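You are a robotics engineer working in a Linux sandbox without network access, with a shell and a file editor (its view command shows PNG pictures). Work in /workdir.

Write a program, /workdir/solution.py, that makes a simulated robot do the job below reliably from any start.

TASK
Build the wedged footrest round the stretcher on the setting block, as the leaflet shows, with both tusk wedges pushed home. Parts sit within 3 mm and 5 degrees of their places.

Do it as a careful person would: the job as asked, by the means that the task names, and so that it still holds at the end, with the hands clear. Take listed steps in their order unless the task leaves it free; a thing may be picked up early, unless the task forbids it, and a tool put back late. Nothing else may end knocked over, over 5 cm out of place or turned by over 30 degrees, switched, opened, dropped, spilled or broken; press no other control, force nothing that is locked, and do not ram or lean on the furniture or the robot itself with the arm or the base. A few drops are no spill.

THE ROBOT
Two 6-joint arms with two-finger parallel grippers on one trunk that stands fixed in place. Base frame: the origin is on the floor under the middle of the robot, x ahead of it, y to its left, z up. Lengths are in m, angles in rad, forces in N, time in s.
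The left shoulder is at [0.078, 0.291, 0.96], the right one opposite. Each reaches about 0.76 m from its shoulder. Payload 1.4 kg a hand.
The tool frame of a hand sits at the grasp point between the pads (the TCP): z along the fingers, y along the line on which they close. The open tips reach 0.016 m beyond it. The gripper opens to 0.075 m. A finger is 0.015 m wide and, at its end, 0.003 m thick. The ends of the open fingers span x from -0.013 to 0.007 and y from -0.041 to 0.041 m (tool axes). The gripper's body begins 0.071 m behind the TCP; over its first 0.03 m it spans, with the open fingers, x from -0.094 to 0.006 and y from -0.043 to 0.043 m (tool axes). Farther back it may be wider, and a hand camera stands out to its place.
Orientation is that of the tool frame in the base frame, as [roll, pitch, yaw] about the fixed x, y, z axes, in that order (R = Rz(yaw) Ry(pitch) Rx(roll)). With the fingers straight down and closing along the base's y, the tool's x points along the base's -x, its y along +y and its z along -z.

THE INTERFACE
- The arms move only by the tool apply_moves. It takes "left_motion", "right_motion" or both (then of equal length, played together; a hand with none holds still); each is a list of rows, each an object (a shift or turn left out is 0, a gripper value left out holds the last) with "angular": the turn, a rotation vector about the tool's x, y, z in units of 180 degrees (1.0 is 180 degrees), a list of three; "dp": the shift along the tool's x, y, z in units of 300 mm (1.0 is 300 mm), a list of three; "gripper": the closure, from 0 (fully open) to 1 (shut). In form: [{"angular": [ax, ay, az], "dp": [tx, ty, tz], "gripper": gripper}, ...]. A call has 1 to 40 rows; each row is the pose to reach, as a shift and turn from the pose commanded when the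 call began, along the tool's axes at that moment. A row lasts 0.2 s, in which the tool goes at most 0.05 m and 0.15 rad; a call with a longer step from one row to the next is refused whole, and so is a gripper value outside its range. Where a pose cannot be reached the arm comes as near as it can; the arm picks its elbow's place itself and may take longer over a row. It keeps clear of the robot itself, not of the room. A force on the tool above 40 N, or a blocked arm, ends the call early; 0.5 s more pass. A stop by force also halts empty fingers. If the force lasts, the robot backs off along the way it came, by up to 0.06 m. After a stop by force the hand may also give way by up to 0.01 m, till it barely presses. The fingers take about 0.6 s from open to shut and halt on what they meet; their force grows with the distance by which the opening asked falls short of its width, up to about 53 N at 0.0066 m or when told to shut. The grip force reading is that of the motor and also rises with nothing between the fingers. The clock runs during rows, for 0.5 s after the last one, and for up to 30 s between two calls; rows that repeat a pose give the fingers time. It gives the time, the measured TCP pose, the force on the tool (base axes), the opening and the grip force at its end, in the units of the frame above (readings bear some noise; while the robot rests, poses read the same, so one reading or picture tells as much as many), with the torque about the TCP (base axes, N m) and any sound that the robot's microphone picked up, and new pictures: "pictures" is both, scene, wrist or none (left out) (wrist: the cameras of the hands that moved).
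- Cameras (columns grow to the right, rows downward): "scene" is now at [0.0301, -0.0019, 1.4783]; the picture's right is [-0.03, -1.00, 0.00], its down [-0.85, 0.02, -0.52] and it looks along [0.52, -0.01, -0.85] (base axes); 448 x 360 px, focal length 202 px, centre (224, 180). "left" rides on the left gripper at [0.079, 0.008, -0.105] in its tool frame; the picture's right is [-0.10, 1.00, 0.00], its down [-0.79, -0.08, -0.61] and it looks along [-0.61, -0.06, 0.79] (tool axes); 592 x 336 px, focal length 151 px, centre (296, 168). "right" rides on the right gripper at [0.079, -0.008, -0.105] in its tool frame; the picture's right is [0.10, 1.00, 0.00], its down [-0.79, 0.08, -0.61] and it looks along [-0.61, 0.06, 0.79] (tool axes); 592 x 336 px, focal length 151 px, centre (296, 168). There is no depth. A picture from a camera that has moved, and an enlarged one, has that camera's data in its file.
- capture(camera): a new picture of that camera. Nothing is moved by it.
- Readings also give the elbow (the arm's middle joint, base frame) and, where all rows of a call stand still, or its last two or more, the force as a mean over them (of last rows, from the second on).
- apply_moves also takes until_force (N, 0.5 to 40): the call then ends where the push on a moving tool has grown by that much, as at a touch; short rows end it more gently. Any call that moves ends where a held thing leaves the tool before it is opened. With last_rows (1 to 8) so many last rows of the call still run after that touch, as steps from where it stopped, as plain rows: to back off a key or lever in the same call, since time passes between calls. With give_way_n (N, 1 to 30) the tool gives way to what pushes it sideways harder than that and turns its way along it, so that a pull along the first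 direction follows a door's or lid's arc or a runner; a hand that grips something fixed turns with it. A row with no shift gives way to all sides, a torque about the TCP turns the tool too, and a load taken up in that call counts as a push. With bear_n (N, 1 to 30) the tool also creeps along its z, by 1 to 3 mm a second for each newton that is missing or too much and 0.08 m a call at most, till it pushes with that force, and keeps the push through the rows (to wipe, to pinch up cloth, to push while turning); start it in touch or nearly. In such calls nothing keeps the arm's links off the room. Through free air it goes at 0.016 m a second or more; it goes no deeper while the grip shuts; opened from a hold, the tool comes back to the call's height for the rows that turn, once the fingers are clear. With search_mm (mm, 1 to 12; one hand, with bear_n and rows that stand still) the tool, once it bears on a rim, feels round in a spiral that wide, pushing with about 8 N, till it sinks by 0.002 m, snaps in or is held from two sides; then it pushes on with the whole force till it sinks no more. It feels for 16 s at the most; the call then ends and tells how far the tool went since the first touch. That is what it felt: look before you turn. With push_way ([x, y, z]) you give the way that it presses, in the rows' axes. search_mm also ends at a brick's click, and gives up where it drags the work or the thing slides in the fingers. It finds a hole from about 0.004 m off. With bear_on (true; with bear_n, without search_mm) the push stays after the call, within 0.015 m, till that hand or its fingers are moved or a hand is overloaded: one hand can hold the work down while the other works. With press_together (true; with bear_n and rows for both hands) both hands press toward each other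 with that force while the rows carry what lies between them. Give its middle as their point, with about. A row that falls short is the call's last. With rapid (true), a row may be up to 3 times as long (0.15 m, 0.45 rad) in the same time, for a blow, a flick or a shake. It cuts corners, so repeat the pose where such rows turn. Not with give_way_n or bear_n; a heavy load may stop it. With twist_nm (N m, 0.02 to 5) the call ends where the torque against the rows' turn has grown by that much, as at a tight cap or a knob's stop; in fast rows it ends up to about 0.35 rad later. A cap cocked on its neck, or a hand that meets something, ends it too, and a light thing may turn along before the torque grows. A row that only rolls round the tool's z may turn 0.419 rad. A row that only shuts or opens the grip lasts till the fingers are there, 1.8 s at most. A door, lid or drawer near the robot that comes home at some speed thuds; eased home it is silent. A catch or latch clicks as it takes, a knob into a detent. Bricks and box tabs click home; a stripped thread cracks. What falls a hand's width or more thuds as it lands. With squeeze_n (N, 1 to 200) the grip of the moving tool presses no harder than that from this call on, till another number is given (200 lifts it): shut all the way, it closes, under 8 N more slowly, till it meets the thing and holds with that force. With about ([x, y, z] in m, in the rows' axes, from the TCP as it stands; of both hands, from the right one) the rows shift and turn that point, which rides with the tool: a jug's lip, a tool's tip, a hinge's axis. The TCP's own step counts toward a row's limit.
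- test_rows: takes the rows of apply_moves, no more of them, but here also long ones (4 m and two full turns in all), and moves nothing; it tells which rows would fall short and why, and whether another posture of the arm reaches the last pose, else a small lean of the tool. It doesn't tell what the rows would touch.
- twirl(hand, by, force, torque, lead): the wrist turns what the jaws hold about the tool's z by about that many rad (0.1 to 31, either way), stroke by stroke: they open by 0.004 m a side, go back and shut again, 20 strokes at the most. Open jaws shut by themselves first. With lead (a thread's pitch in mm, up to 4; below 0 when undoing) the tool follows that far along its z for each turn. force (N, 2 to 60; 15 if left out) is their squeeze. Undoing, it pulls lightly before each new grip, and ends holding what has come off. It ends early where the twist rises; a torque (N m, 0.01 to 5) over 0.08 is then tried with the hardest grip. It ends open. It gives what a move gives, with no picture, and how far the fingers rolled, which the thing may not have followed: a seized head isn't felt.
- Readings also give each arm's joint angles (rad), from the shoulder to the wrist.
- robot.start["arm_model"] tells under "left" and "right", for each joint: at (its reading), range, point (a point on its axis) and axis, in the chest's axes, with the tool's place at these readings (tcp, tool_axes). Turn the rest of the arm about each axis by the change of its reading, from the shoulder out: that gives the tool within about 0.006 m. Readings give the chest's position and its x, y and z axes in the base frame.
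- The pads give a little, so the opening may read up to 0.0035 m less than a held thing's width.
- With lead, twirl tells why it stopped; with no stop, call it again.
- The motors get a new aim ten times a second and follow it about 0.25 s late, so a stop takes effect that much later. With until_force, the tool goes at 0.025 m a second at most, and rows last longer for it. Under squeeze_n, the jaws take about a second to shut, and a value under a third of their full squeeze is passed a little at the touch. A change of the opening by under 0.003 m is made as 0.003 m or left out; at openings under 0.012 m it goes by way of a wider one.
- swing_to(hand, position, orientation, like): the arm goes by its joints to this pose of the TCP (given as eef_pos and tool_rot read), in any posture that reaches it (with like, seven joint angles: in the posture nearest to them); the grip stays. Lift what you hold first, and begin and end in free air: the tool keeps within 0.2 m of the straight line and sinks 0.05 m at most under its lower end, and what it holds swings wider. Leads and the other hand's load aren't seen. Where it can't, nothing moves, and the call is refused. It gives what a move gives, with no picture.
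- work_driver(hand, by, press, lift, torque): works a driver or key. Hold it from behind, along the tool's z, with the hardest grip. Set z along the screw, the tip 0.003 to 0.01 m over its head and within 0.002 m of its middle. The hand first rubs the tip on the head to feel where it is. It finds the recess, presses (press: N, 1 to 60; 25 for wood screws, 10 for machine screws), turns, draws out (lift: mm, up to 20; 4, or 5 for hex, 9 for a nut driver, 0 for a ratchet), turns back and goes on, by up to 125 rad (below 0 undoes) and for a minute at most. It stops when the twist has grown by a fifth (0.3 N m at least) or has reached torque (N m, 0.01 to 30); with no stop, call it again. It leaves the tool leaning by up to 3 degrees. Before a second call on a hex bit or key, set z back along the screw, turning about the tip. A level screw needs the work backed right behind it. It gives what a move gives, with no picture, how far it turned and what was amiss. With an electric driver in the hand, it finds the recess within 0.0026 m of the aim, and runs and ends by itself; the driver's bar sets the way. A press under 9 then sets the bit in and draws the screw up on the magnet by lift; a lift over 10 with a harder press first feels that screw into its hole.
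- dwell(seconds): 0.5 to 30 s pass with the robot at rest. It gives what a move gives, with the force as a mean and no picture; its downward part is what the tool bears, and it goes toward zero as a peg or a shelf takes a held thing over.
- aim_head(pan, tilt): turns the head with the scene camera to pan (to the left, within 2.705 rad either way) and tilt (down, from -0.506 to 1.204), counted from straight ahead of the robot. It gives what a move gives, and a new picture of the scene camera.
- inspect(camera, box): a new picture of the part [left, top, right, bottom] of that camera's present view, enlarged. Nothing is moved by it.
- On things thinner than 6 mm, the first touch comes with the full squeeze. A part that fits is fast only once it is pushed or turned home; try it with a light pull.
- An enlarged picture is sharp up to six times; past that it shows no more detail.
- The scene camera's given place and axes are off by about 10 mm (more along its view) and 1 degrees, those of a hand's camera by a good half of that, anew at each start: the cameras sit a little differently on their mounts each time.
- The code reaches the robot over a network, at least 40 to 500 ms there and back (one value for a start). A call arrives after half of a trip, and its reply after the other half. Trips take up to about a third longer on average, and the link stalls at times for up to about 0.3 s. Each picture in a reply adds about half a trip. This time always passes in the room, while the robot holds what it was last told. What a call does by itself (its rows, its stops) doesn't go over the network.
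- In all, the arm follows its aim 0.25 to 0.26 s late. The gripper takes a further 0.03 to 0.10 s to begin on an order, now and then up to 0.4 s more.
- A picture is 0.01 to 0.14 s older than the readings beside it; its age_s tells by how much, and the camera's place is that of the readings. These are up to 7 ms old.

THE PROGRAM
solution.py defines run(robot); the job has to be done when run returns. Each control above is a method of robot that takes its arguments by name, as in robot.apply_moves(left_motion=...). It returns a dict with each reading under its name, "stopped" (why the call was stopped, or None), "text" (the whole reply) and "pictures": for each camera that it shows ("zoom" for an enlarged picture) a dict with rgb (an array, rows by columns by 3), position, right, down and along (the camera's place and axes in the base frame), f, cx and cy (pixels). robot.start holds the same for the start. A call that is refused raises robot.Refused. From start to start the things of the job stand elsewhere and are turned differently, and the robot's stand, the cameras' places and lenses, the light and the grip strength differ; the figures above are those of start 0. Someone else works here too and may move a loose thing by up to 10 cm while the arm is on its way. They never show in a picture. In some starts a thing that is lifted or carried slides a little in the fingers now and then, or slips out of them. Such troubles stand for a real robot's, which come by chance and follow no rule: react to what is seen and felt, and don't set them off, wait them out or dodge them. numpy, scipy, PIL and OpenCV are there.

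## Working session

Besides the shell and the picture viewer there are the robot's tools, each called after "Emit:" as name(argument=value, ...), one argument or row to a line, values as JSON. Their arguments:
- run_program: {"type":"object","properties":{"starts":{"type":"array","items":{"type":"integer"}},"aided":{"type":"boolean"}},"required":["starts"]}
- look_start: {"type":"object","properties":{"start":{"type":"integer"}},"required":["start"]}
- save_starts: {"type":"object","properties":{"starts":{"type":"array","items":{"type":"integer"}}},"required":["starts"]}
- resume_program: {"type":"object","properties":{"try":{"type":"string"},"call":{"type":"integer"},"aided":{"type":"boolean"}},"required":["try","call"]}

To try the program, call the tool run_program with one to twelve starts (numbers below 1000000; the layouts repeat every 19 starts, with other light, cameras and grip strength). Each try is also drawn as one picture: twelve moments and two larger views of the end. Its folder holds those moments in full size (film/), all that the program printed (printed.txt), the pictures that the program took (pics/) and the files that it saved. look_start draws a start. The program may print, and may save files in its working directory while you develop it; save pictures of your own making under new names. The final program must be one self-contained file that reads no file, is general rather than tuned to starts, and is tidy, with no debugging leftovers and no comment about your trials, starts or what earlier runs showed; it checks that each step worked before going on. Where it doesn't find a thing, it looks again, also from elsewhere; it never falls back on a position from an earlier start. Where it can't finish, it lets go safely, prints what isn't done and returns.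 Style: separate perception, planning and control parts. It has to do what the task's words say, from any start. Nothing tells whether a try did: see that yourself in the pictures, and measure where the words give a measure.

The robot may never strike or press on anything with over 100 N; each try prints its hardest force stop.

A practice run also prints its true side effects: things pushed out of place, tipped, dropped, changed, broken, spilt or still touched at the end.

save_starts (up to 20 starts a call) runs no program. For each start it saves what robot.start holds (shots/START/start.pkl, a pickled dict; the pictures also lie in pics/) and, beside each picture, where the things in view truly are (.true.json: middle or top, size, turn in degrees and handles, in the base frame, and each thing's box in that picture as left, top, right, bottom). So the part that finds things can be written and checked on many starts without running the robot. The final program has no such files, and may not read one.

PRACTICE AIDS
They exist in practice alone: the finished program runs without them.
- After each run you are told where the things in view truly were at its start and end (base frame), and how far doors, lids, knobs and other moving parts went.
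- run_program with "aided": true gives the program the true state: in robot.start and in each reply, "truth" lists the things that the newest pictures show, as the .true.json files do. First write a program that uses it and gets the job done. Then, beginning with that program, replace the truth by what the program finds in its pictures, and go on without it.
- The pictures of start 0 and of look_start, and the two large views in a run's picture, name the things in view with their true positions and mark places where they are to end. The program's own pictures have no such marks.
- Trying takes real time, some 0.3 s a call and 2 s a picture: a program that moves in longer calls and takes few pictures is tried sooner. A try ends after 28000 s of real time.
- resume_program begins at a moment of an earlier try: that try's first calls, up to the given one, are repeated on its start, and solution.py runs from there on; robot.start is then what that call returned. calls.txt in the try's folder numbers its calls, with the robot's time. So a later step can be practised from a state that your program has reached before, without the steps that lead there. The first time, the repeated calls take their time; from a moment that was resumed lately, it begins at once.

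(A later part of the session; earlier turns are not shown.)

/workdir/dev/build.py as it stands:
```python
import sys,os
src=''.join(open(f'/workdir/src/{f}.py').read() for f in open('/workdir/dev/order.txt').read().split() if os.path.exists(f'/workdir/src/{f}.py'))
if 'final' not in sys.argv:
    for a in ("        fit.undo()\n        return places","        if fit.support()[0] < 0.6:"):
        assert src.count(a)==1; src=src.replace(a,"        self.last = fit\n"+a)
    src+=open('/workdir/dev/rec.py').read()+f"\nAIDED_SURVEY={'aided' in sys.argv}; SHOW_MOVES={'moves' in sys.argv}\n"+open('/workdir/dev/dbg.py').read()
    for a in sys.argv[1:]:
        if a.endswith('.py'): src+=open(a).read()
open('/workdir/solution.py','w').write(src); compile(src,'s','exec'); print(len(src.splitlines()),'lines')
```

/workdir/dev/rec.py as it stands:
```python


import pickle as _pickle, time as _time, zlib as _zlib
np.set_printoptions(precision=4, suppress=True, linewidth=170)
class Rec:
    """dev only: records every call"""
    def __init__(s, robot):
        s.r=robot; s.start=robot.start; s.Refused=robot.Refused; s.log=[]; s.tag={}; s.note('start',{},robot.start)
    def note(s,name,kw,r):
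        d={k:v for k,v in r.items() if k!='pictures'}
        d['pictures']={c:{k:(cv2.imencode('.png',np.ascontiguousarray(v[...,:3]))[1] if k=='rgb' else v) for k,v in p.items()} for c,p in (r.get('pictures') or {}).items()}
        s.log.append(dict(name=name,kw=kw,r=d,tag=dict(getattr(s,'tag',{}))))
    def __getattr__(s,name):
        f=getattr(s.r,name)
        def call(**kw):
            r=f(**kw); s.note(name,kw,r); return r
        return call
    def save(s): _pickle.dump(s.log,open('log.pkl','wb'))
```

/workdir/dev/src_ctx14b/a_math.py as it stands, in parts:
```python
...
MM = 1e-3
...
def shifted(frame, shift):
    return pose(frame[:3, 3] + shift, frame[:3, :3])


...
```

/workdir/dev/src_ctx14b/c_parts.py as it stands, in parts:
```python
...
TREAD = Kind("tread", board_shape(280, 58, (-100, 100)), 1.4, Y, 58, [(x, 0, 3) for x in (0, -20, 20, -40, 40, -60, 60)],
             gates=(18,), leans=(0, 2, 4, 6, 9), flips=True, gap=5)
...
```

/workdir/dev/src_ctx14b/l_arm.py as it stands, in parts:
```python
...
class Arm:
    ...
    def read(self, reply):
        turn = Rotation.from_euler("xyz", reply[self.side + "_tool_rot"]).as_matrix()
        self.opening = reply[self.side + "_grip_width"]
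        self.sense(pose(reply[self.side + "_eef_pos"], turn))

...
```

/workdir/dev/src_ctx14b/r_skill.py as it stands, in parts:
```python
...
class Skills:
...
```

View /workdir/runs/044_start223/film.png

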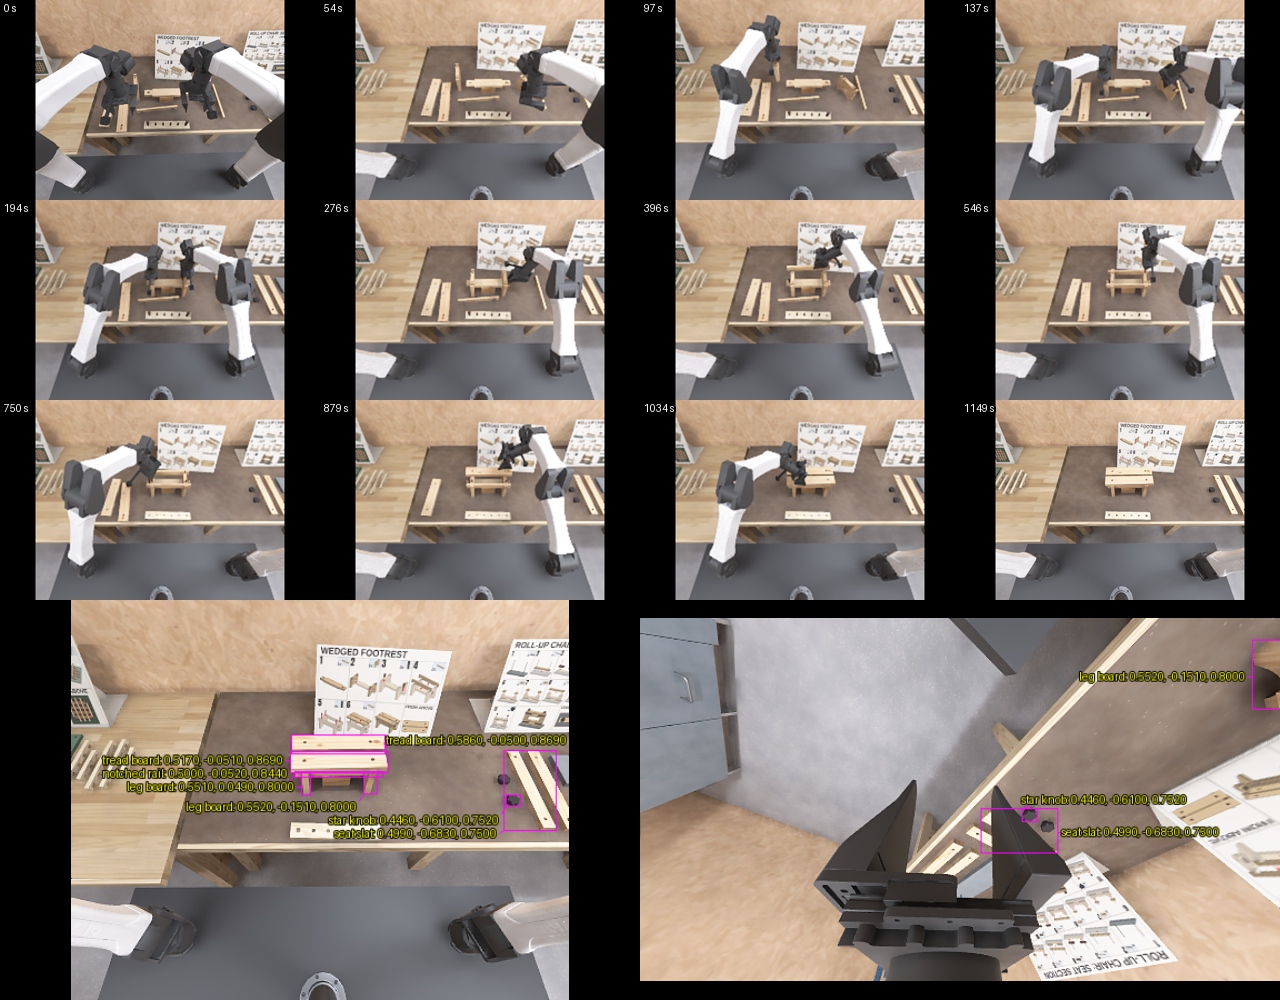

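```bash
cd /workdir && ls runs/044_start223 runs/044_start223/film; ls runs/044_start223/pics | wc -l; ls runs/044_start223/pics | sed -n 1,400p | grep -v json | paste -sd' ' | sed 's/_zoom//g; s/.png//g' | fold -w 220; grep -n "class Bench" -A125 src/*.py | cut -d- -f3- | cut -c1-140
```

```text
runs/044_start223:
calls.txt
film
film.png
pics
printed.txt
solution.py

runs/044_start223/film:
00_0s.png
01_54s.png
02_97s.png
03_137s.png
04_194s.png
05_276s.png
06_396s.png
07_546s.png
08_750s.png
09_879s.png
10_1034s.png
11_1149s.png
462
000_left 000_right 000_scene 001 002 008_scene 009 010 011 012 013 014 015 016 017 021 026 033 036 044 047 065 068 072 073 082 083 088 089 093 095 105 108 111 112 118 119 125 126 137 138 139 140 141 149 150 151 152 153 1
63 164 169 170 176 178 179 186 189 190 201 202 203 213 214 215 224 225 226 232 234 235 243 248 249 256 257 258 269 270 271 280 281 282 287 290 297 301 302 303 310 311 314 315 329 330 348 349 352 354 364 367 372 373 381 3
82 385 390 391 395 397 398 405 409 410 423 424 425 444 445 446 451 453 454 460 464 465 474 475 476 491 492 493 498 500 501 508 511 512 518 519 520 528 529 530 535 539 540 557 558 559 562 563 571 572 573 591 592 593 598 6
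03 616 617 618 622 623 624 634 635 648 649 664 665 670 672 679 680 681 684 685 686 697 698 699 701 702 703 712 715 716 717 718 719 720 721 722 723 728 730 736 739
src/m_eyes.py:11:class Bench:
    """The things on the table, as far as they are known. Fitted parts ride on the stretcher."""

    def __init__(self):
        self.stretcher, self.holder = Part(STRETCHER, NOWHERE), Part(HOLDER, NOWHERE)
        self.parts = [self.stretcher, self.holder, *(Part(kind, NOWHERE) for kind in (LEG, RAIL, TREAD) * 2),
                      *(Part(PEG, place, self.holder) for place in IN_HOLDER[PEG]),
                      *(Part(WEDGE, place, self.holder) for place in IN_HOLDER[WEDGE][:2])]
        self.block = Frame(np.eye(4), BLOCK, self.stretcher)
        self.leaflets, self.table, self.holder_home, self.passed = [], None, None, set()

    def missing(self):
        return [part for part in self.parts if part.parent is None and part.local[2, 3] < 0]

    def free_sockets(self, part):
        """The places in the peg holder in which this peg or wedge can stand."""
        taken = [other.local[0, 3] for other in self.parts if other.parent is self.holder and other is not part]
        return [place for place in IN_HOLDER.get(part.kind.proper, ())
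                if all(abs(place[0, 3] - along) > 15 * MM for along in taken)]

    def homes(self, part):
        """The frames of the sockets and seats in which the part might stand."""
        seats = [seat for seat in SEATS if seat[0] is part.kind.proper and self.occupant(seat) in (None, part)]
        return [*(Frame(place, parent=self.holder) for place in self.free_sockets(part)),
                *(Frame(place_of(*seat), parent=self.stretcher) for seat in seats)]

    def enter(self, part):
        """Note how a part rests that has just been found: in a socket or a seat, on the table, or tumbled."""
        flat = upright((*part.world[:2, 3], part.kind.lies_at), yaw_of(part.world))
        home = next((home for home in self.homes(part) if part.is_near(home.world, 4 * MM)), None)
        part.doubted, part.tumbled = False, False
        if part.kind is part.kind.proper and (home or (self.is_engaged(part) and part.world[2, 2] > 0.99)):
            part.attach(home.parent if home else self.stretcher)
        elif part.kind is HOLDER or part.is_near(flat, 3.5 * MM):
            part.local, part.tumbled = flat, part.kind not in (HOLDER, LEG, RAIL, TREAD)
        else:
            part.tumbled = True

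    def loose(self, kind):
        return [part for part in self.parts if part.kind is kind and not part.rides_on(self.stretcher)]

    def fitted(self, kind):
        return [part for part in self.parts if part.kind is kind and part.parent is self.stretcher]

    def with_riders(self, base):
        return [part for part in self.parts if part.rides_on(base)]

    def things(self):
        return [*self.parts, self.block, *self.leaflets]

    def misfit(self, part, place):
        """How far the part is off a place given in the stretcher's axes: the distance and the angle."""
        local = inverse(self.stretcher.world) @ part.world
        steps = np.array([difference(local @ symmetry, place) for symmetry in part.kind.symmetries])
        if part.kind is PEG:
            return np.linalg.norm(steps[0, :3]), np.arccos(min(1, abs(local[2, 2])))
        return np.linalg.norm(steps[0, :3]), np.linalg.norm(steps[:, 3:], axis=1).min()

    def occupant(self, seat):
        """The part that is in this seat, well or badly, or None."""
        place = place_of(*seat)
        return next((part for part in self.parts if part.kind is seat[0]
                     and np.all(np.abs(apply(inverse(self.stretcher.world @ place), part.world[:3, 3]))
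                                < np.array([52 if part.kind is LEG else 15, 12, 35]) * MM)), None)

    def height_in(self, seat):
        """How far the part in this seat stands over its place."""
        return self.stray_of(seat, place_of(*seat)[:3, 3])[2]

    def is_done(self, seat):
        """Later parts hide those that have passed their check, so these get leeway; a seated tread vouches for those under it."""
        part, leeway = self.occupant(seat), 1.6 if seat in self.passed else 1
        if part is None or part.parent is not self.stretcher:
            return False
        if seat in self.passed and part.kind in (RAIL, PEG) and self.is_done((TREAD, 0, seat[2])):
            return True
        sunk = min(self.height_in(seat), 0) if part.kind is WEDGE else 0
        distance, angle = self.misfit(part, shifted(place_of(*seat), sunk * Z))
        return distance < leeway * 2.5 * MM and angle < leeway * 5 * DEG

    def is_engaged(self, part):
        """Whether the part is some way down in a seat."""
        return any(self.occupant(seat) is part and self.height_in(seat) < part.kind.gates[-1] - 5 * MM for seat in SEATS)

    def open_seats(self, kind=None):
        return [seat for seat in SEATS if kind in (None, seat[0]) and not self.is_done(seat)]

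    def stray_of(self, seat, point):
        """How far a point of the part in this seat is from where it belongs, in the stretcher's axes."""
        place, part = place_of(*seat), self.occupant(seat)
        if part is None:
            raise Trouble(f"a {seat[0].name} has left its place")
        local = inverse(self.stretcher.world) @ part.world
        local = max(local @ part.kind.symmetries, key=lambda local: np.trace(inverse(place) @ local))
        return apply(local @ inverse(place), point) - point

    def entry(self, seat, height):
        """The step from a part's place to where it best meets the parts that take it, as these really stand."""
        kind, end, side = seat
        if kind is WEDGE:
            gap = end * self.stray_of((LEG, end, 0), np.array([end * 110, 0, 10]) * MM)[0]
            return np.r_[end * (gap + 4.2 * MM * np.clip(height / kind.gates[0], 0, 1)) / 2, np.zeros(5)]
        ends = [end] if end else SIGNS
        across, up = {PEG: (35, 61), RAIL: (52.5, 61), TREAD: (35, 79)}[kind]
        strays = np.array([self.stray_of((PEG, at, side) if kind is TREAD else (LEG, at, 0),
                                         np.array([at * 100, side * across, up]) * MM) for at in ends])
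        return np.r_[strays[:, :2].mean(axis=0), 0, 0, 0, (strays[0, 1] - strays[-1, 1]) / 0.2]


class Eyes:
    """Takes pictures and corrects, by them, where the hands and the parts are thought to be."""

    SURE, FEW = 0.8, 8

    def __init__(self, rig, bench):
        self.rig, self.bench = rig, bench
        self.samples = dict(rig.robot.start["pictures"])
        self.head = Frame(camera_pose(self.samples["scene"]))

    def enlarge(self, name, centre, zoom):
        """A picture of the named camera, enlarged round a pixel of its whole view."""
        whole = np.array(self.samples[name]["rgb"].shape[1::-1])
        size = np.round(whole / np.clip(zoom, 1, 6))
        corner = np.round(np.clip(np.array(centre) - size / 2, 0, whole - size))
        box = [int(value) for value in (*corner, *(corner + size))]
        return self.rig.call("inspect", camera=name, box=box)["pictures"]["zoom"]
```

```bash
cd /workdir && sed -n 165,335p runs/044_start223/calls.txt | awk '{printf "%s:%s ", $1, substr($4,1,3)} END {print ""}' | fold -w 220; cat > solution.py <<'EOF'
def run(robot):
    r = robot.capture(camera="scene")
    for t in r.get("truth") or []:
        if "wedge" in t["name"] or "leg" in t["name"] or "stretcher" in t["name"]:
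            print(t)
EOF
```

```text
165:app 166:dwe 167:app 168:dwe 169:app 170:dwe 171:app 172:dwe 173:dwe 174:ins 175:ins 176:ins 177:app 178:dwe 179:dwe 180:app 181:dwe 182:dwe 183:app 184:dwe 185:ins 186:ins 187:ins 188:app 189:dwe 190:app 191:app 192:
dwe 193:app 194:dwe 195:ins 196:ins 197:ins 198:app 199:dwe 200:app 201:dwe 202:ins 203:app 204:ins 205:ins 206:app 207:app 208:app 209:app 210:dwe 211:app 212:dwe 213:ins 214:app 215:app 216:dwe 217:ins 218:ins 219:app 
220:dwe 221:app 222:dwe 223:app 224:dwe 225:ins 226:ins 227:ins 228:app 229:dwe 230:dwe 231:app 232:dwe 233:app 234:dwe 235:app 236:dwe 237:ins 238:ins 239:ins 240:app 241:dwe 242:app 243:app 244:dwe 245:app 246:dwe 247:
ins 248:ins 249:ins 250:app 251:dwe 252:app 253:dwe 254:ins 255:app 256:ins 257:app 258:app 259:app 260:app 261:app 262:app 263:ins 264:app 265:dwe 266:dwe 267:ins 268:ins 269:ins 270:app 271:dwe 272:app 273:dwe 274:dwe 
275:ins 276:ins 277:app 278:dwe 279:ins 280:ins 281:app 282:dwe 283:app 284:dwe 285:dwe 286:app 287:dwe 288:app 289:dwe 290:dwe 291:app 292:dwe 293:ins 294:ins 295:app 296:dwe 297:app 298:dwe 299:dwe 300:app 301:dwe 302:
dwe 303:app 304:dwe 305:app 306:app 307:dwe 308:app 309:dwe 310:dwe 311:ins 312:ins 313:app 314:dwe 315:ins 316:app 317:ins 318:app 319:app 320:app 321:app 322:app 323:app 324:app 325:app 326:ins 327:app 328:dwe 329:ins 
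330:app 331:app 332:app 333:app 334:ins 335:ins 
```

Emit:
resume_program(
  try="044_start223",
  call=243,
  aided=true,
)

```text
start 223: the program ran to its end; ended at 351 s after 1 calls; force stops 0; side effects: none; picture: runs/045_start223/film.png
truly, at the start (base frame, m): leg board middle [0.599, 0.147, 0.8], turned -84.0 degrees; tusk wedge middle [0.348, 0.065, 0.777], turned -91.0 degrees; notched rail middle [0.454, 0.012, 0.756], turned 95.0 degrees; tread board middle [0.449, 0.229, 0.749], turned 3.0 degrees; leg board middle [0.508, -0.287, 0.8], turned -57.0 degrees; tusk wedge middle [0.342, -0.159, 0.777], turned -91.0 degrees; notched rail middle [0.509, -0.391, 0.756], turned 1.0 degrees; tread board middle [0.484, 0.32, 0.749], turned -5.0 degrees; walnut peg middle [0.347, 0.022, 0.766], turned -91.0 degrees; walnut peg middle [0.346, -0.022, 0.766], turned -91.0 degrees; walnut peg middle [0.345, -0.066, 0.766], turned -91.0 degrees; walnut peg middle [0.343, -0.11, 0.766], turned -91.0 degrees; peg holder middle [0.345, -0.044, 0.749], turned -91.0 degrees; tenoned stretcher middle [0.551, -0.05, 0.799], turned -90.0 degrees
truly, at the end (base frame, m): leg board middle [0.551, 0.05, 0.8], turned -90.0 degrees; tusk wedge middle [0.552, 0.068, 0.805], turned 90.0 degrees; notched rail middle [0.454, 0.012, 0.756], turned 95.0 degrees; tread board middle [0.449, 0.229, 0.749], turned 3.0 degrees; leg board middle [0.551, -0.15, 0.8], turned -90.0 degrees; tusk wedge middle [0.551, -0.168, 0.805], turned -90.0 degrees; notched rail middle [0.509, -0.391, 0.756], turned 1.0 degrees; tread board middle [0.484, 0.32, 0.749], turned -5.0 degrees; walnut peg middle [0.347, 0.022, 0.766], turned -92.0 degrees; walnut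 peg middle [0.345, -0.022, 0.766], turned -92.0 degrees; walnut peg middle [0.344, -0.066, 0.766], turned -92.0 degrees; walnut peg middle [0.343, -0.11, 0.766], turned -92.0 degrees; tenoned stretcher middle [0.551, -0.05, 0.799], turned -90.0 degrees; peg holder middle [0.345, -0.044, 0.749], turned -92.0 degrees; leaflet middle [0.804, -0.193, 0.873], turned -96.0 degrees; star knob middle [0.446, -0.61, 0.752], turned 90.0 degrees
{'name': 'leg board', 'centre': [0.551, 0.05, 0.8], 'size': [0.02, 0.136, 0.12], 'yaw': -90.0, 'tilt': 0, 'foot_top_z': [0.74, 0.86]}
{'name': 'tusk wedge', 'centre': [0.552, 0.068, 0.805], 'size': [0.016, 0.012, 0.064], 'yaw': 90.0, 'tilt': 0, 'foot_top_z': [0.773, 0.837]}
{'name': 'leg board', 'centre': [0.551, -0.15, 0.8], 'size': [0.02, 0.136, 0.12], 'yaw': -90.0, 'tilt': 0, 'foot_top_z': [0.74, 0.86]}
{'name': 'tusk wedge', 'centre': [0.551, -0.168, 0.805], 'size': [0.016, 0.012, 0.064], 'yaw': -90.0, 'tilt': 0, 'foot_top_z': [0.773, 0.837]}
{'name': 'tenoned stretcher', 'centre': [0.551, -0.05, 0.799], 'size': [0.284, 0.056, 0.018], 'yaw': -90.0, 'tilt': 0, 'foot_top_z': [0.79, 0.808]}
```

```bash
cd /workdir && cat > solution.py <<'EOF'
def run(robot):
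    r = robot.capture(camera="scene")
    print([(t["name"][:5], t["centre"]) for t in r.get("truth") or [] if "wedge" in t["name"]])
EOF
sed -n 335,810p runs/044_start223/calls.txt | awk '{printf "%s:%s ", ($1%10==0? $1"@"int($2):""), substr($4,1,1)} END {print ""}' | sed 's/ :/ /g' | fold -w 220
```

```text
:i a a a a 340@496:a a i i a a i a a a 350@510:a i i a d i a i i a 360@524:a a a a a i a d d i 370@537:i a d a d a d d a d 380@552:a d i i i a d d a d 390@562:d a d a d a d a a d 400@577:a d i i i a d a d i 410@593:a i i
 a a a a a i a 420@608:d i i a d a d d a d 430@620:d i i i a d a d a d 440@632:a d a a d a d i i i 450@646:a d a d i a i i a a 460@662:a a a a i a d i i a 470@675:d d a i i i a a a a 480@689:a a d i i i a d a d 490@704:i
 a d d i i a d a d 500@717:a d d a d a a d a d 510@730:d i i i a d i i a d 520@742:a d a d d i i i a a 530@753:d a d a d a d a a a 540@770:a d a d i i i a d a 550@789:d i a d d i a d a d 560@801:d a d a a d a d i i 570@8
12:i a d d i i i a d a 580@838:d d a d d i i a d a 590@849:d d a d d a d a d i 600@861:i a d a d d a d a a 610@876:d a d d i i a d a d 620@891:i a i a a a a a a i 630@905:i i a d i i i a d a 640@929:a a a a a d i i i a 6
50@952:i i i a a a a a a a 660@969:a i a d i i i i i i 670@974:i i i a d d i a i a 680@989:a a a a i a d i a d 690@1007:a d a d d a d d a d 700@1020:d a d i i a d a d a 710@1035:d d i a d i a d i a 720@1047:d i a d i a d
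 i a d 730@1057:i a d i a d i a d i 740@1070:a d i a d i a d i a 750@1081:d i a d i a d i a d 760@1093:i a d i a d d i a d 770@1104:i a d i a d i a d i 780@1117:a d i a d i a d i a 790@1128:d i a d a d a a d a 800@1141:d
 i i a a d 
```

Emit:
resume_program(
  try="044_start223",
  call=600,
  aided=true,
)

```text
start 223: the program ran to its end; ended at 862 s after 1 calls; force stops 0; side effects: foot board0 is still touched; picture: runs/046_start223/film.png
truly, at the start (base frame, m): leg board middle [0.599, 0.147, 0.8], turned -84.0 degrees; tusk wedge middle [0.348, 0.065, 0.777], turned -91.0 degrees; notched rail middle [0.454, 0.012, 0.756], turned 95.0 degrees; tread board middle [0.449, 0.229, 0.749], turned 3.0 degrees; leg board middle [0.508, -0.287, 0.8], turned -57.0 degrees; tusk wedge middle [0.342, -0.159, 0.777], turned -91.0 degrees; notched rail middle [0.509, -0.391, 0.756], turned 1.0 degrees; tread board middle [0.484, 0.32, 0.749], turned -5.0 degrees; walnut peg middle [0.347, 0.022, 0.766], turned -91.0 degrees; walnut peg middle [0.346, -0.022, 0.766], turned -91.0 degrees; walnut peg middle [0.345, -0.066, 0.766], turned -91.0 degrees; walnut peg middle [0.343, -0.11, 0.766], turned -91.0 degrees; peg holder middle [0.345, -0.044, 0.749], turned -91.0 degrees; tenoned stretcher middle [0.551, -0.05, 0.799], turned -90.0 degrees
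truly, at the end (base frame, m): leg board middle [0.552, 0.05, 0.8], turned -91.0 degrees; tusk wedge middle [0.552, 0.068, 0.805], turned 89.0 degrees; notched rail middle [0.499, -0.049, 0.844], turned 89.0 degrees; tread board middle [0.584, -0.05, 0.9], turned 90.0 degrees; leg board middle [0.55, -0.149, 0.8], turned -91.0 degrees; tusk wedge middle [0.55, -0.167, 0.805], turned -91.0 degrees; notched rail middle [0.603, -0.05, 0.844], turned 89.0 degrees; tread board middle [0.484, 0.32, 0.749], turned -5.0 degrees; walnut peg middle [0.595, 0.046, 0.88], turned -105.0 degrees; walnut peg middle [0.515, -0.149, 0.858], turned -76.0 degrees; walnut peg middle [0.585, -0.15, 0.858], turned -59.0 degrees; walnut peg middle [0.518, 0.051, 0.858], turned -151.0 degrees; tenoned stretcher middle [0.551, -0.049, 0.799], turned -91.0 degrees; leaflet middle [0.804, -0.193, 0.873], turned -96.0 degrees; peg holder middle [0.344, -0.042, 0.749], turned -92.0 degrees
[('tusk ', [0.552, 0.068, 0.805]), ('tusk ', [0.55, -0.167, 0.805])]
```

```bash
cd /workdir && python3 - <<'EOF'
import cv2,glob,json,numpy as np
d='runs/044_start223/pics/'
fs=sorted(glob.glob(d+'*.png'))
print(fs[-3:], len(fs))
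print(open(fs[-1].replace('.png','.json')).read()[:400])
calls=[l.split() for l in open('runs/044_start223/calls.txt')]
ins=[c[0] for c in calls if c[3] in('inspect',)]
print(len(ins))
sel=fs[-66:]
ims=[]
for f in sel[::2]:
    im=cv2.resize(cv2.imread(f),(250,170)); cv2.putText(im,f.split('/')[-1][:3],(3,14),0,0.5,(0,255,255),1); ims.append(im)
while len(ims)%6: ims.append(np.zeros_like(ims[0]))
cv2.imwrite('v/a.png',np.vstack([np.hstack(ims[i:i+6]) for i in range(0,len(ims),6)]))
EOF
```

```text
['runs/044_start223/pics/845_zoom.png', 'runs/044_start223/pics/855_zoom.png', 'runs/044_start223/pics/856_zoom.png'] 231
{"position": [0.0279, 0.0001, 1.4761], "right": [0.0011, -1.0, 0.0], "down": [-0.8682, -0.001, -0.4963], "along": [0.4963, 0.0006, -0.8682], "f": 1041.0, "cx": 138.9, "cy": 327.8, "age_s": 0.035}
227
```

View /workdir/v/a.png

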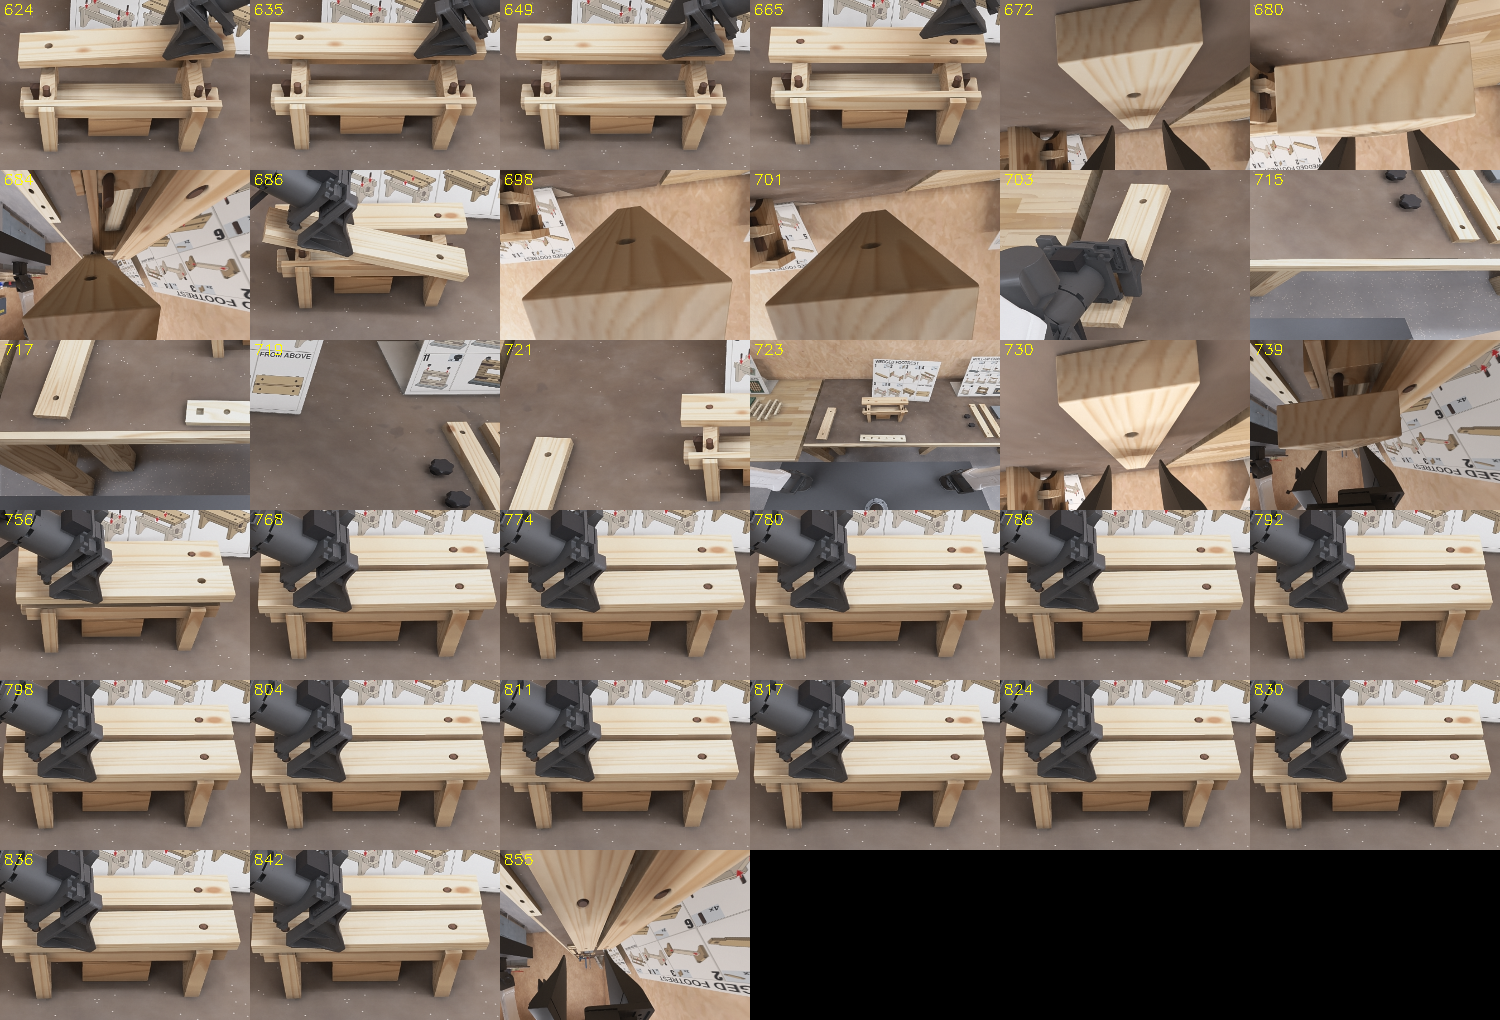

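```bash
cd /workdir && python3 dev/build.py && grep -n "def along_block" -A22 src/m_eyes.py; grep -n "along" dev/*.py | grep -v "^dev/t\|final" | head -5; for r in 042_start{186,190,191,193,202,204,207} 043_start{193,197,212,216}; do echo "$r: $(awk '/recentre/{f=1;printf "| "} f&&/along/{gsub(/[][]/," "); printf "%s ", $NF} /opening/{f=0}' runs/$r/dbg.txt)"; done; grep -A8 -m1 recentre runs/043_start193/dbg.txt | cut -c1-120
```

```text
2776 lines
195:    def along_block(self, parts):
196-        """Where the parts are along the block, by the scene camera alone, which has not moved since the start."""
197-        block = self.bench.block.world
198-        things = [thing for part in parts for thing in self.bench.with_riders(part)]
199-        unknowns = {part: spread((3, 1.5, 0.5), 0.4, (part.local @ inverse(part.world) @ block)[:3, :3]) for part in parts}
200-        fit = Fit([self.view_of(None, corners_of(*things), 4)], things, unknowns, self.bench.things())
201-        for part in parts:
202-            fit.explore([part])
203-        fit.refine()
204-        places = np.array([apply(inverse(block), part.world[:3, 3])[0] for part in parts])
205-        fit.undo()
206-        return places
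207-
208-    def spread_of(self, part, loose=1.0):
209-        """How far the part may be from where it is thought to be."""
210-        if part.tumbled:
211-            return any_way(part, 1.5 * loose)
212-        if part.kind is STRETCHER:
213-            return spread((1.5 * loose, loose ** 0.5, 0), (0, 0, 0.5 * loose ** 0.5), part.world[:3, :3])
214-        if part.parent is None:
215-            return loose * spread((1.5, 1.5, 0), (0, 0, 0.7 * (part.kind is not PEG)))
216-        if isinstance(part.parent, Part):
217-            turns = (1.5, 1.5, 0) if part.kind is PEG else 1.5 if part.kind is WEDGE else 0.4
dev/dbg.py:46:def _after_along(self,r,c,parts): _save(self.last); print(f'[{_n()}] along',np.round(r*1e3,1),'est',[round(apply(inverse(self.bench.block.world),p.world[:3,3])[0]*1e3,1) for p in parts],[round(self.last.support(p)[0],2) for p in parts],_truth('leg board'))
dev/dbg.py:47:_wrap(Eyes,'along_block',None,_after_along)
dev/e2.py:3:    z=v@p['along']; return p['cx']+p['f']*(v@p['right'])/z, p['cy']+p['f']*(v@p['down'])/z
dev/help0.py:3:    z=v@p['along']; return p['cx']+p['f']*(v@p['right'])/z, p['cy']+p['f']*(v@p['down'])/z
dev/rect.py:7:    d['T']=pose(d['position'],squared(np.array([d['right'],d['down'],d['along']]).T))
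042_start186: | 0 | 0 
042_start190: | 0 0 0 0 0 1 0 | 0 0 1 0 
042_start191: | 0 | 0 
042_start193: | 0 | 0 
042_start202: | 0 1 1 1 1 1 0 | 0 
042_start204: | 0 0 0 0 0 | 0 0 0 1 0 
042_start207: | 0 | 0 
043_start193: | 0 0 0 0 0 1 0 | 0 
043_start197: | 0 0 0 0 0 | 0 
043_start212: | 0 | 0 
043_start216: | 0 1 1 1 1 1 1 0 | 0 
[598] >> recentre right
[599] along [1.6] est [np.float64(1.8)] [1.0] [[552, -52, 800, -90.0, 0], [552, -252, 800, -90.0, 0]]
[601] along [1.4] est [np.float64(1.8)] [1.0] [[552, -52, 800, -90.0, 0], [552, -251, 800, -90.0, 0]]
[603] along [1.3] est [np.float64(1.8)] [1.0] [[552, -51, 800, -90.0, 0], [552, -251, 800, -90.0, 0]]
[605] along [0.9] est [np.float64(1.8)] [1.0] [[552, -51, 800, -90.0, 0], [552, -251, 800, -90.0, 0]]
[607] along [0.7] est [np.float64(1.8)] [0.98] [[552, -51, 800, -90.0, 0], [552, -251, 800, -90.0, 0]]
[609] along [0.3] est [np.float64(1.8)] [1.0] [[552, -51, 800, -90.0, 1], [552, -250, 800, -90.0, 1]]
[611] along [0.7] est [np.float64(1.8)] [1.0] [[552, -51, 800, -90.0, 0], [552, -251, 800, -90.0, 0]]
[613] opening 0.0191 [0.0191]
```

```bash
cd /workdir && sed -n 120,300p src/l_arm.py
```

```text
    def aim(self, tool, force=np.zeros(3)):
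        """The command that brings the tool truly to this pose, while what it holds pushes with the force."""
        angles = self.angles_for(stepped(tool, -self.rest))[0]
        lever = tool[:3, :3] @ (self.held.local[:3, 3] if self.held else 16 * MM * Z)
        force = force + (self.held.kind.weight * Z if self.held else 0)
        angles = angles + self.chain.jacobian(angles).T @ np.r_[force, np.cross(lever, force)] / self.STIFFNESS
        return self.within_reach(stepped(self.chain.tool(angles), self.lag))

    def within_reach(self, command):
        low, high = self.chain.ranges.T
        return self.chain.tool(np.clip(self.chain.solve(command)[0], low + 0.02, high - 0.02))

    def miss(self, tool):
        """How far sideways the fingertips, or the lower corners of what they hold, are from their aim."""
        points = apply(self.held.local, self.held.shape.box_corners()[::2]) if self.held else np.array([16 * MM * Z])
        return np.linalg.norm((apply(tool, points) - apply(self.hand.world, points))[:, :2], axis=1).max()


class Rig:
    """The link to the robot. Poses handed to it are true ones unless they are called commands."""

    ROWS, FADE, STRETCHED = 40, 5, 1.0

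    def __init__(self, robot):
        self.robot = robot
        self.arms, self.trunk = [Arm(robot.start, side) for side in ("left", "right")], Frame(np.eye(4), TRUNK)

    def other(self, arm):
        return self.arms[arm is self.arms[0]]

    def call(self, name, **arguments):
        try:
            reply = getattr(self.robot, name)(**arguments)
        except self.robot.Refused as refusal:
            raise Trouble(f"{name} was refused: {refusal}") from refusal
        if "left_eef_pos" in reply:
            for arm in self.arms:
                arm.read(reply)
        return reply

    def anchor(self, arm):
        """Make the command known exactly, by giving it once as a whole pose."""
        arm.command = arm.within_reach(arm.command)
        like = np.zeros(7)
        like[Chain.READINGS] = (arm.chain.solve(arm.command)[0] - arm.chain.zeros) * arm.chain.signs
        self.call("swing_to", hand=arm.side, position=arm.command[:3, 3].tolist(), like=like.tolist(),
                  orientation=Rotation.from_matrix(arm.command[:3, :3]).as_euler("xyz").tolist())
        arm.anchored = True

    def play(self, commands, opening=None, **options):
        """Run the arms through their lists of commands, one to a row."""
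        count = max(map(len, commands.values()))
        for first in range(0, count, self.ROWS):
            motions = {}
            for arm, way in commands.items():
                way = (list(way) + [way[-1]] * count)[first:min(first + self.ROWS, count)]
                steps = inverse(arm.command) @ np.array(way)
                motions[arm.side + "_motion"] = [
                    {"dp": (step[:3, 3] / 0.3).tolist(), "angular": (rotation_vector(step[:3, :3]) / np.pi).tolist(),
                     **({} if opening is None else {"gripper": float(np.clip(1 - opening / FULL_OPENING, 0, 1))})}
                    for step in steps]
            reply = self.call("apply_moves", **motions, **options)
            short = "out of reach" in reply["text"]
            for arm, way in commands.items():
                arm.command = way[min(first + self.ROWS, len(way)) - 1]
                if reply["stopped"] or short:
                    arm.command, arm.anchored = arm.reading, False
            if reply["stopped"] or short:
                raise Trouble(reply["stopped"] or "the arm fell short of its aim")

    def calm(self, arms):
        """Wait till the arms have stopped swinging."""
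        for _ in range(5):
            before = [arm.reading[:3, 3] for arm in arms]
            self.call("dwell", seconds=0.5)
            if np.abs(np.array([arm.reading[:3, 3] for arm in arms]) - before).max() < 0.5 * MM:
                break

    def set_opening(self, arms, opening):
        self.play({arm: [arm.command] * 2 for arm in arms}, opening)

    def glide(self, commands, stride, shake=0.0):
        """Straight to the commands, by stride (m) a row at most.

        A shake of the joints, which dies away at the end, keeps their friction from bending the way.
        """
        steps = [difference(command, arm.command) for arm, command in commands.items()]
        count = int(max(max(np.linalg.norm(step[:3]) / stride, np.linalg.norm(step[3:]) / min(0.1, 6 * stride))
                        for step in steps)) + 1
        sizes = np.r_[np.ones(count), np.linspace(1, 0.3, self.FADE), 0] if shake else np.zeros(count + 1)
        offsets = np.outer(shake * sizes * (-1) ** np.arange(len(sizes)), Arm.SHAKE)
        ways = {arm: between(arm.command, command, count) + [command] * (len(sizes) - count)
                for arm, command in commands.items()}
        elbows = [arm.angles[2] for arm in commands]
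        self.play({arm: arm.chain.tool(arm.chain.solve(np.array(way))[0] + offsets) for arm, way in ways.items()})
        if min(elbows + [arm.angles[2] for arm in commands]) < self.STRETCHED:
            self.calm(commands)

    def move(self, tools, stride=8 * MM, free=FREE, forces=None, shake=0.0):
        """Straight to the tool poses. Along the free axes, what an arm falls short is made up for next time."""
        self.glide({arm: arm.aim(tool, *([forces[arm]] if forces else [])) for arm, tool in tools.items()}, stride, shake)
        limit = np.r_[np.full(3, 15 * MM), np.full(3, 3 * DEG)]
        for arm, tool in tools.items():
            arm.lag = np.clip(arm.lag + 0.6 * free * difference(tool, arm.hand.world), -limit, limit)

    def travel(self, routes, opening=None):
        """Through lists of joint angles, starting and ending gently."""
        commands = {}
        for arm, route in routes.items():
            if not arm.anchored:
                with contextlib.suppress(Trouble):
                    self.anchor(arm)
            corners = [arm.chain.solve(arm.command)[0], *route]
            fine = np.vstack([np.linspace(start, end, 30) for start, end in zip(corners, corners[1:])])
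            tools = arm.chain.tool(fine)
            steps = np.array([difference(end, start) for start, end in zip(tools, tools[1:])])
            pace = np.max([np.linalg.norm(steps[:, :3], axis=1) / 0.044, np.linalg.norm(steps[:, 3:], axis=1) / 0.135,
                           np.abs(np.diff(fine[:, 2])) / 0.12], axis=0)
            rows = np.r_[0, np.cumsum(pace + 1e-6)] * (1.0 if arm.held is None else 1.4)
            count = int(rows[-1]) + 3
            speeds = np.minimum(np.minimum(np.arange(count), np.arange(count)[::-1]) + 1, 3)
            marks = np.cumsum(speeds) / speeds.sum() * rows[-1]
            commands[arm] = list(arm.chain.tool(np.array([np.interp(marks, rows, joint) for joint in fine.T]).T))
            arm.lag = np.zeros(6)
        self.play(commands, opening)
        self.calm(routes)
```

```bash
cd /workdir && grep -n "def _truth" -A4 dev/dbg.py; sed -i "s/for p in parts\],_truth('leg board'))/for p in parts],_truth('leg board'),'W',[w[2] for w in _truth('tusk wedge')],'S',[w[1] for w in _truth('tenoned stretcher')],'T',[w[1] for w in _truth('tread board')])/" dev/dbg.py && python3 dev/build.py && cat >> solution.py <<'EOF'

_rc=Skills.recentre
def _forced(self,arm):
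    w=self.bench.stretcher.world
    if arm.held.kind is TREAD and not (w[0,3]>0.53 and abs(w[1,3]+0.05)<0.025):
        b=self.bench.block; b.local=shifted(b.local,5*MM*Y)
    return _rc(self,arm)
Skills.recentre=_forced
EOF
```

```text
48:def _truth(name):
49-    for l in _G['rec'].log[::-1]:
50-        if l['r'].get('pictures') and 'truth' in l['r']: return [[round(c*1e3) for c in t['centre']]+[t['yaw'],t['tilt']] for t in l['r']['truth'] if t['name']==name]
51-def _say(cls,name): _wrap(cls,name,lambda s,*a,**k:print(f'[{_n()}] >>',name,*[getattr(x,'side',None) or getattr(x,'name',None) or (round(x*1e3) if isinstance(x,float) else '') for x in a]))
52-for _f in 'seek stand_up stand thread_leg close_legs sink peck press retire deliver drive recentre'.split(): _say(Skills,_f)
2776 lines
```

Emit:
run_program(
  starts=[223,220,224,227],
  aided=true,
)

```text
start 223: the program ran to its end; ended at 1005 s after 699 calls; force stops 0; side effects: none; picture: runs/047_start223/film.png
truly, at the start (base frame, m): leg board middle [0.599, 0.147, 0.8], turned -84.0 degrees; tusk wedge middle [0.348, 0.065, 0.777], turned -91.0 degrees; notched rail middle [0.454, 0.012, 0.756], turned 95.0 degrees; tread board middle [0.449, 0.229, 0.749], turned 3.0 degrees; leg board middle [0.508, -0.287, 0.8], turned -57.0 degrees; tusk wedge middle [0.342, -0.159, 0.777], turned -91.0 degrees; notched rail middle [0.509, -0.391, 0.756], turned 1.0 degrees; tread board middle [0.484, 0.32, 0.749], turned -5.0 degrees; walnut peg middle [0.347, 0.022, 0.766], turned -91.0 degrees; walnut peg middle [0.346, -0.022, 0.766], turned -91.0 degrees; walnut peg middle [0.345, -0.066, 0.766], turned -91.0 degrees; walnut peg middle [0.343, -0.11, 0.766], turned -91.0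 degrees; peg holder middle [0.345, -0.044, 0.749], turned -91.0 degrees; tenoned stretcher middle [0.551, -0.05, 0.799], turned -90.0 degrees
truly, at the end (base frame, m): leg board middle [0.551, 0.051, 0.8], turned -90.0 degrees; tusk wedge middle [0.551, 0.069, 0.805], turned 90.0 degrees; notched rail middle [0.499, -0.05, 0.844], turned 90.0 degrees; tread board middle [0.587, -0.049, 0.869], turned 90.0 degrees; leg board middle [0.552, -0.149, 0.8], turned -90.0 degrees; tusk wedge middle [0.552, -0.167, 0.805], turned -90.0 degrees; notched rail middle [0.603, -0.049, 0.844], turned 90.0 degrees; tread board middle [0.516, -0.05, 0.869], turned -90.0 degrees; walnut peg middle [0.516, -0.15, 0.858], turned -55.0 degrees; walnut peg middle [0.586, 0.051, 0.858], turned -124.0 degrees; walnut peg middle [0.587, -0.149, 0.858], turned -53.0 degrees; walnut peg middle [0.516, 0.05, 0.858], turned -123.0 degrees; star knob middle [0.446, -0.61, 0.752], turned 90.0 degrees; seat slat middle [0.499, -0.683, 0.75], turned 1.0 degrees; star knob middle [0.526, -0.61, 0.752], turned 90.0 degrees

start 220: the program ran to its end; ended at 1235 s after 749 calls; force stops 0; side effects: none; picture: runs/047_start220/film.png
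truly, at the start (base frame, m): leg board middle [0.371, 0.199, 0.8], turned -88.0 degrees; tusk wedge middle [0.384, 0.146, 0.777], turned -91.0 degrees; notched rail middle [0.514, -0.402, 0.756], turned 20.0 degrees; tread board middle [0.467, 0.332, 0.749], turned -10.0 degrees; leg board middle [0.41, -0.174, 0.8], turned -62.0 degrees; tusk wedge middle [0.381, -0.078, 0.777], turned -91.0 degrees; notched rail middle [0.409, -0.276, 0.756], turned 175.0 degrees; tread board middle [0.515, 0.433, 0.749], turned 179.0 degrees; walnut peg middle [0.384, 0.103, 0.766], turned -91.0 degrees; walnut peg middle [0.383, 0.059, 0.766], turned -91.0 degrees; walnut peg middle [0.383, 0.015, 0.766], turned -91.0 degrees; walnut peg middle [0.382, -0.029, 0.766], turned -91.0 degrees; peg holder middle [0.383, 0.037, 0.749], turned -91.0 degrees; tenoned stretcher middle [0.501, 0.05, 0.799], turned -90.0 degrees
truly, at the end (base frame, m): leg board middle [0.501, 0.154, 0.8], turned -90.0 degrees; tusk wedge middle [0.502, 0.172, 0.805], turned 90.0 degrees; notched rail middle [0.553, 0.054, 0.844], turned 90.0 degrees; tread board middle [0.466, 0.055, 0.869], turned -90.0 degrees; leg board middle [0.501, -0.046, 0.8], turned -90.0 degrees; tusk wedge middle [0.501, -0.064, 0.807], turned -90.0 degrees; notched rail middle [0.449, 0.054, 0.844], turned -90.0 degrees; tread board middle [0.537, 0.054, 0.869], turned 90.0 degrees; walnut peg middle [0.536, 0.154, 0.858], turned -101.0 degrees; walnut peg middle [0.466, -0.045, 0.858], turned -79.0 degrees; walnut peg middle [0.536, -0.046, 0.858], turned -57.0 degrees; walnut peg middle [0.466, 0.154, 0.858], turned 11.0 degrees; star knob middle [0.396, -0.51, 0.752], turned 90.0 degrees; seat slat middle [0.449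, -0.583, 0.75], turned 1.0 degrees; seat slat middle [0.446, -0.654, 0.75], turned 0.0 degrees; star knob middle [0.476, -0.51, 0.752], turned 90.0 degrees

start 224: the program ran to its end; ended at 1098 s after 667 calls; force stops 0; side effects: none; picture: runs/047_start224/film.png
truly, at the start (base frame, m): leg board middle [0.519, 0.177, 0.8], turned -89.0 degrees; tusk wedge middle [0.332, 0.007, 0.777], turned -91.0 degrees; notched rail middle [0.35, -0.447, 0.756], turned -18.0 degrees; tread board middle [0.381, 0.265, 0.749], turned -175.0 degrees; leg board middle [0.464, -0.257, 0.8], turned -84.0 degrees; tusk wedge middle [0.328, -0.217, 0.777], turned -91.0 degrees; notched rail middle [0.431, -0.331, 0.756], turned -12.0 degrees; tread board middle [0.436, 0.366, 0.749], turned -5.0 degrees; walnut peg middle [0.331, -0.036, 0.766], turned -91.0 degrees; walnut peg middle [0.331, -0.08, 0.766], turned -91.0 degrees; walnut peg middle [0.33, -0.124, 0.766], turned -91.0 degrees; walnut peg middle [0.329, -0.168, 0.766], turned -91.0 degrees; peg holder middle [0.33, -0.102, 0.749], turned -91.0 degrees; tenoned stretcher middle [0.451, -0.05, 0.799], turned -90.0 degrees
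truly, at the end (base frame, m): leg board middle [0.452, 0.054, 0.8], turned -90.0 degrees; tusk wedge middle [0.452, 0.072, 0.805], turned 90.0 degrees; notched rail middle [0.503, -0.047, 0.844], turned 90.0 degrees; tread board middle [0.486, -0.047, 0.869], turned 90.0 degrees; leg board middle [0.451, -0.147, 0.8], turned -90.0 degrees; tusk wedge middle [0.451, -0.165, 0.807], turned -90.0 degrees; notched rail middle [0.399, -0.046, 0.844], turned 90.0 degrees; tread board middle [0.416, -0.045, 0.869], turned -90.0 degrees; walnut peg middle [0.415, -0.146, 0.858], turned 169.0 degrees; walnut peg middle [0.487, 0.053, 0.858], turned -169.0 degrees; walnut peg middle [0.486, -0.147, 0.858], turned 146.0 degrees; walnut peg middle [0.417, 0.054, 0.858], turned -102.0 degrees; star knob middle [0.346, -0.61, 0.752], turned 90.0 degrees; seat slat middle [0.399, -0.683, 0.75], turned 1.0 degrees; star knob middle [0.426, -0.61, 0.752], turned 90.0 degrees; seat slat middle [0.396, -0.754, 0.75], turned 0.0 degrees

start 227: the program ran to its end; ended at 959 s after 656 calls; force stops 0; side effects: none; picture: runs/047_start227/film.png
truly, at the start (base frame, m): leg board middle [0.513, 0.176, 0.8], turned -95.0 degrees; tusk wedge middle [0.216, -0.008, 0.777], turned -87.0 degrees; notched rail middle [0.381, -0.307, 0.756], turned 6.0 degrees; tread board middle [0.398, 0.266, 0.749], turned 3.0 degrees; leg board middle [0.466, -0.206, 0.8], turned -54.0 degrees; tusk wedge middle [0.227, -0.232, 0.777], turned -87.0 degrees; notched rail middle [0.329, -0.365, 0.756], turned 176.0 degrees; tread board middle [0.322, 0.363, 0.749], turned 175.0 degrees; walnut peg middle [0.218, -0.051, 0.766], turned -87.0 degrees; walnut peg middle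 [0.22, -0.095, 0.766], turned -87.0 degrees; walnut peg middle [0.222, -0.139, 0.766], turned -87.0 degrees; walnut peg middle [0.225, -0.183, 0.766], turned -87.0 degrees; peg holder middle [0.221, -0.117, 0.749], turned -87.0 degrees; tenoned stretcher middle [0.401, 0.0, 0.799], turned -90.0 degrees; leaflet middle [0.646, -0.217, 0.873], turned -89.0 degrees
truly, at the end (base frame, m): leg board middle [0.402, 0.104, 0.8], turned -91.0 degrees; tusk wedge middle [0.403, 0.122, 0.805], turned 89.0 degrees; notched rail middle [0.348, 0.004, 0.844], turned 89.0 degrees; tread board middle [0.435, 0.003, 0.869], turned -91.0 degrees; leg board middle [0.399, -0.096, 0.8], turned -91.0 degrees; tusk wedge middle [0.399, -0.114, 0.808], turned -91.0 degrees; notched rail middle [0.453, 0.003, 0.844], turned -91.0 degrees; tread board middle [0.365, 0.005, 0.869], turned 89.0 degrees; walnut peg middle [0.437, 0.103, 0.858], turned -57.0 degrees; walnut peg middle [0.434, -0.097, 0.858], turned -147.0 degrees; walnut peg middle [0.367, 0.104, 0.858], turned -80.0 degrees; walnut peg middle [0.364, -0.095, 0.858], turned -147.0 degrees; star knob middle [0.296, -0.56, 0.752], turned 90.0 degrees; seat slat middle [0.349, -0.633, 0.75], turned 1.0 degrees; star knob middle [0.376, -0.56, 0.752], turned 90.0 degrees; seat slat middle [0.346, -0.704, 0.75], turned 0.0 degrees
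```

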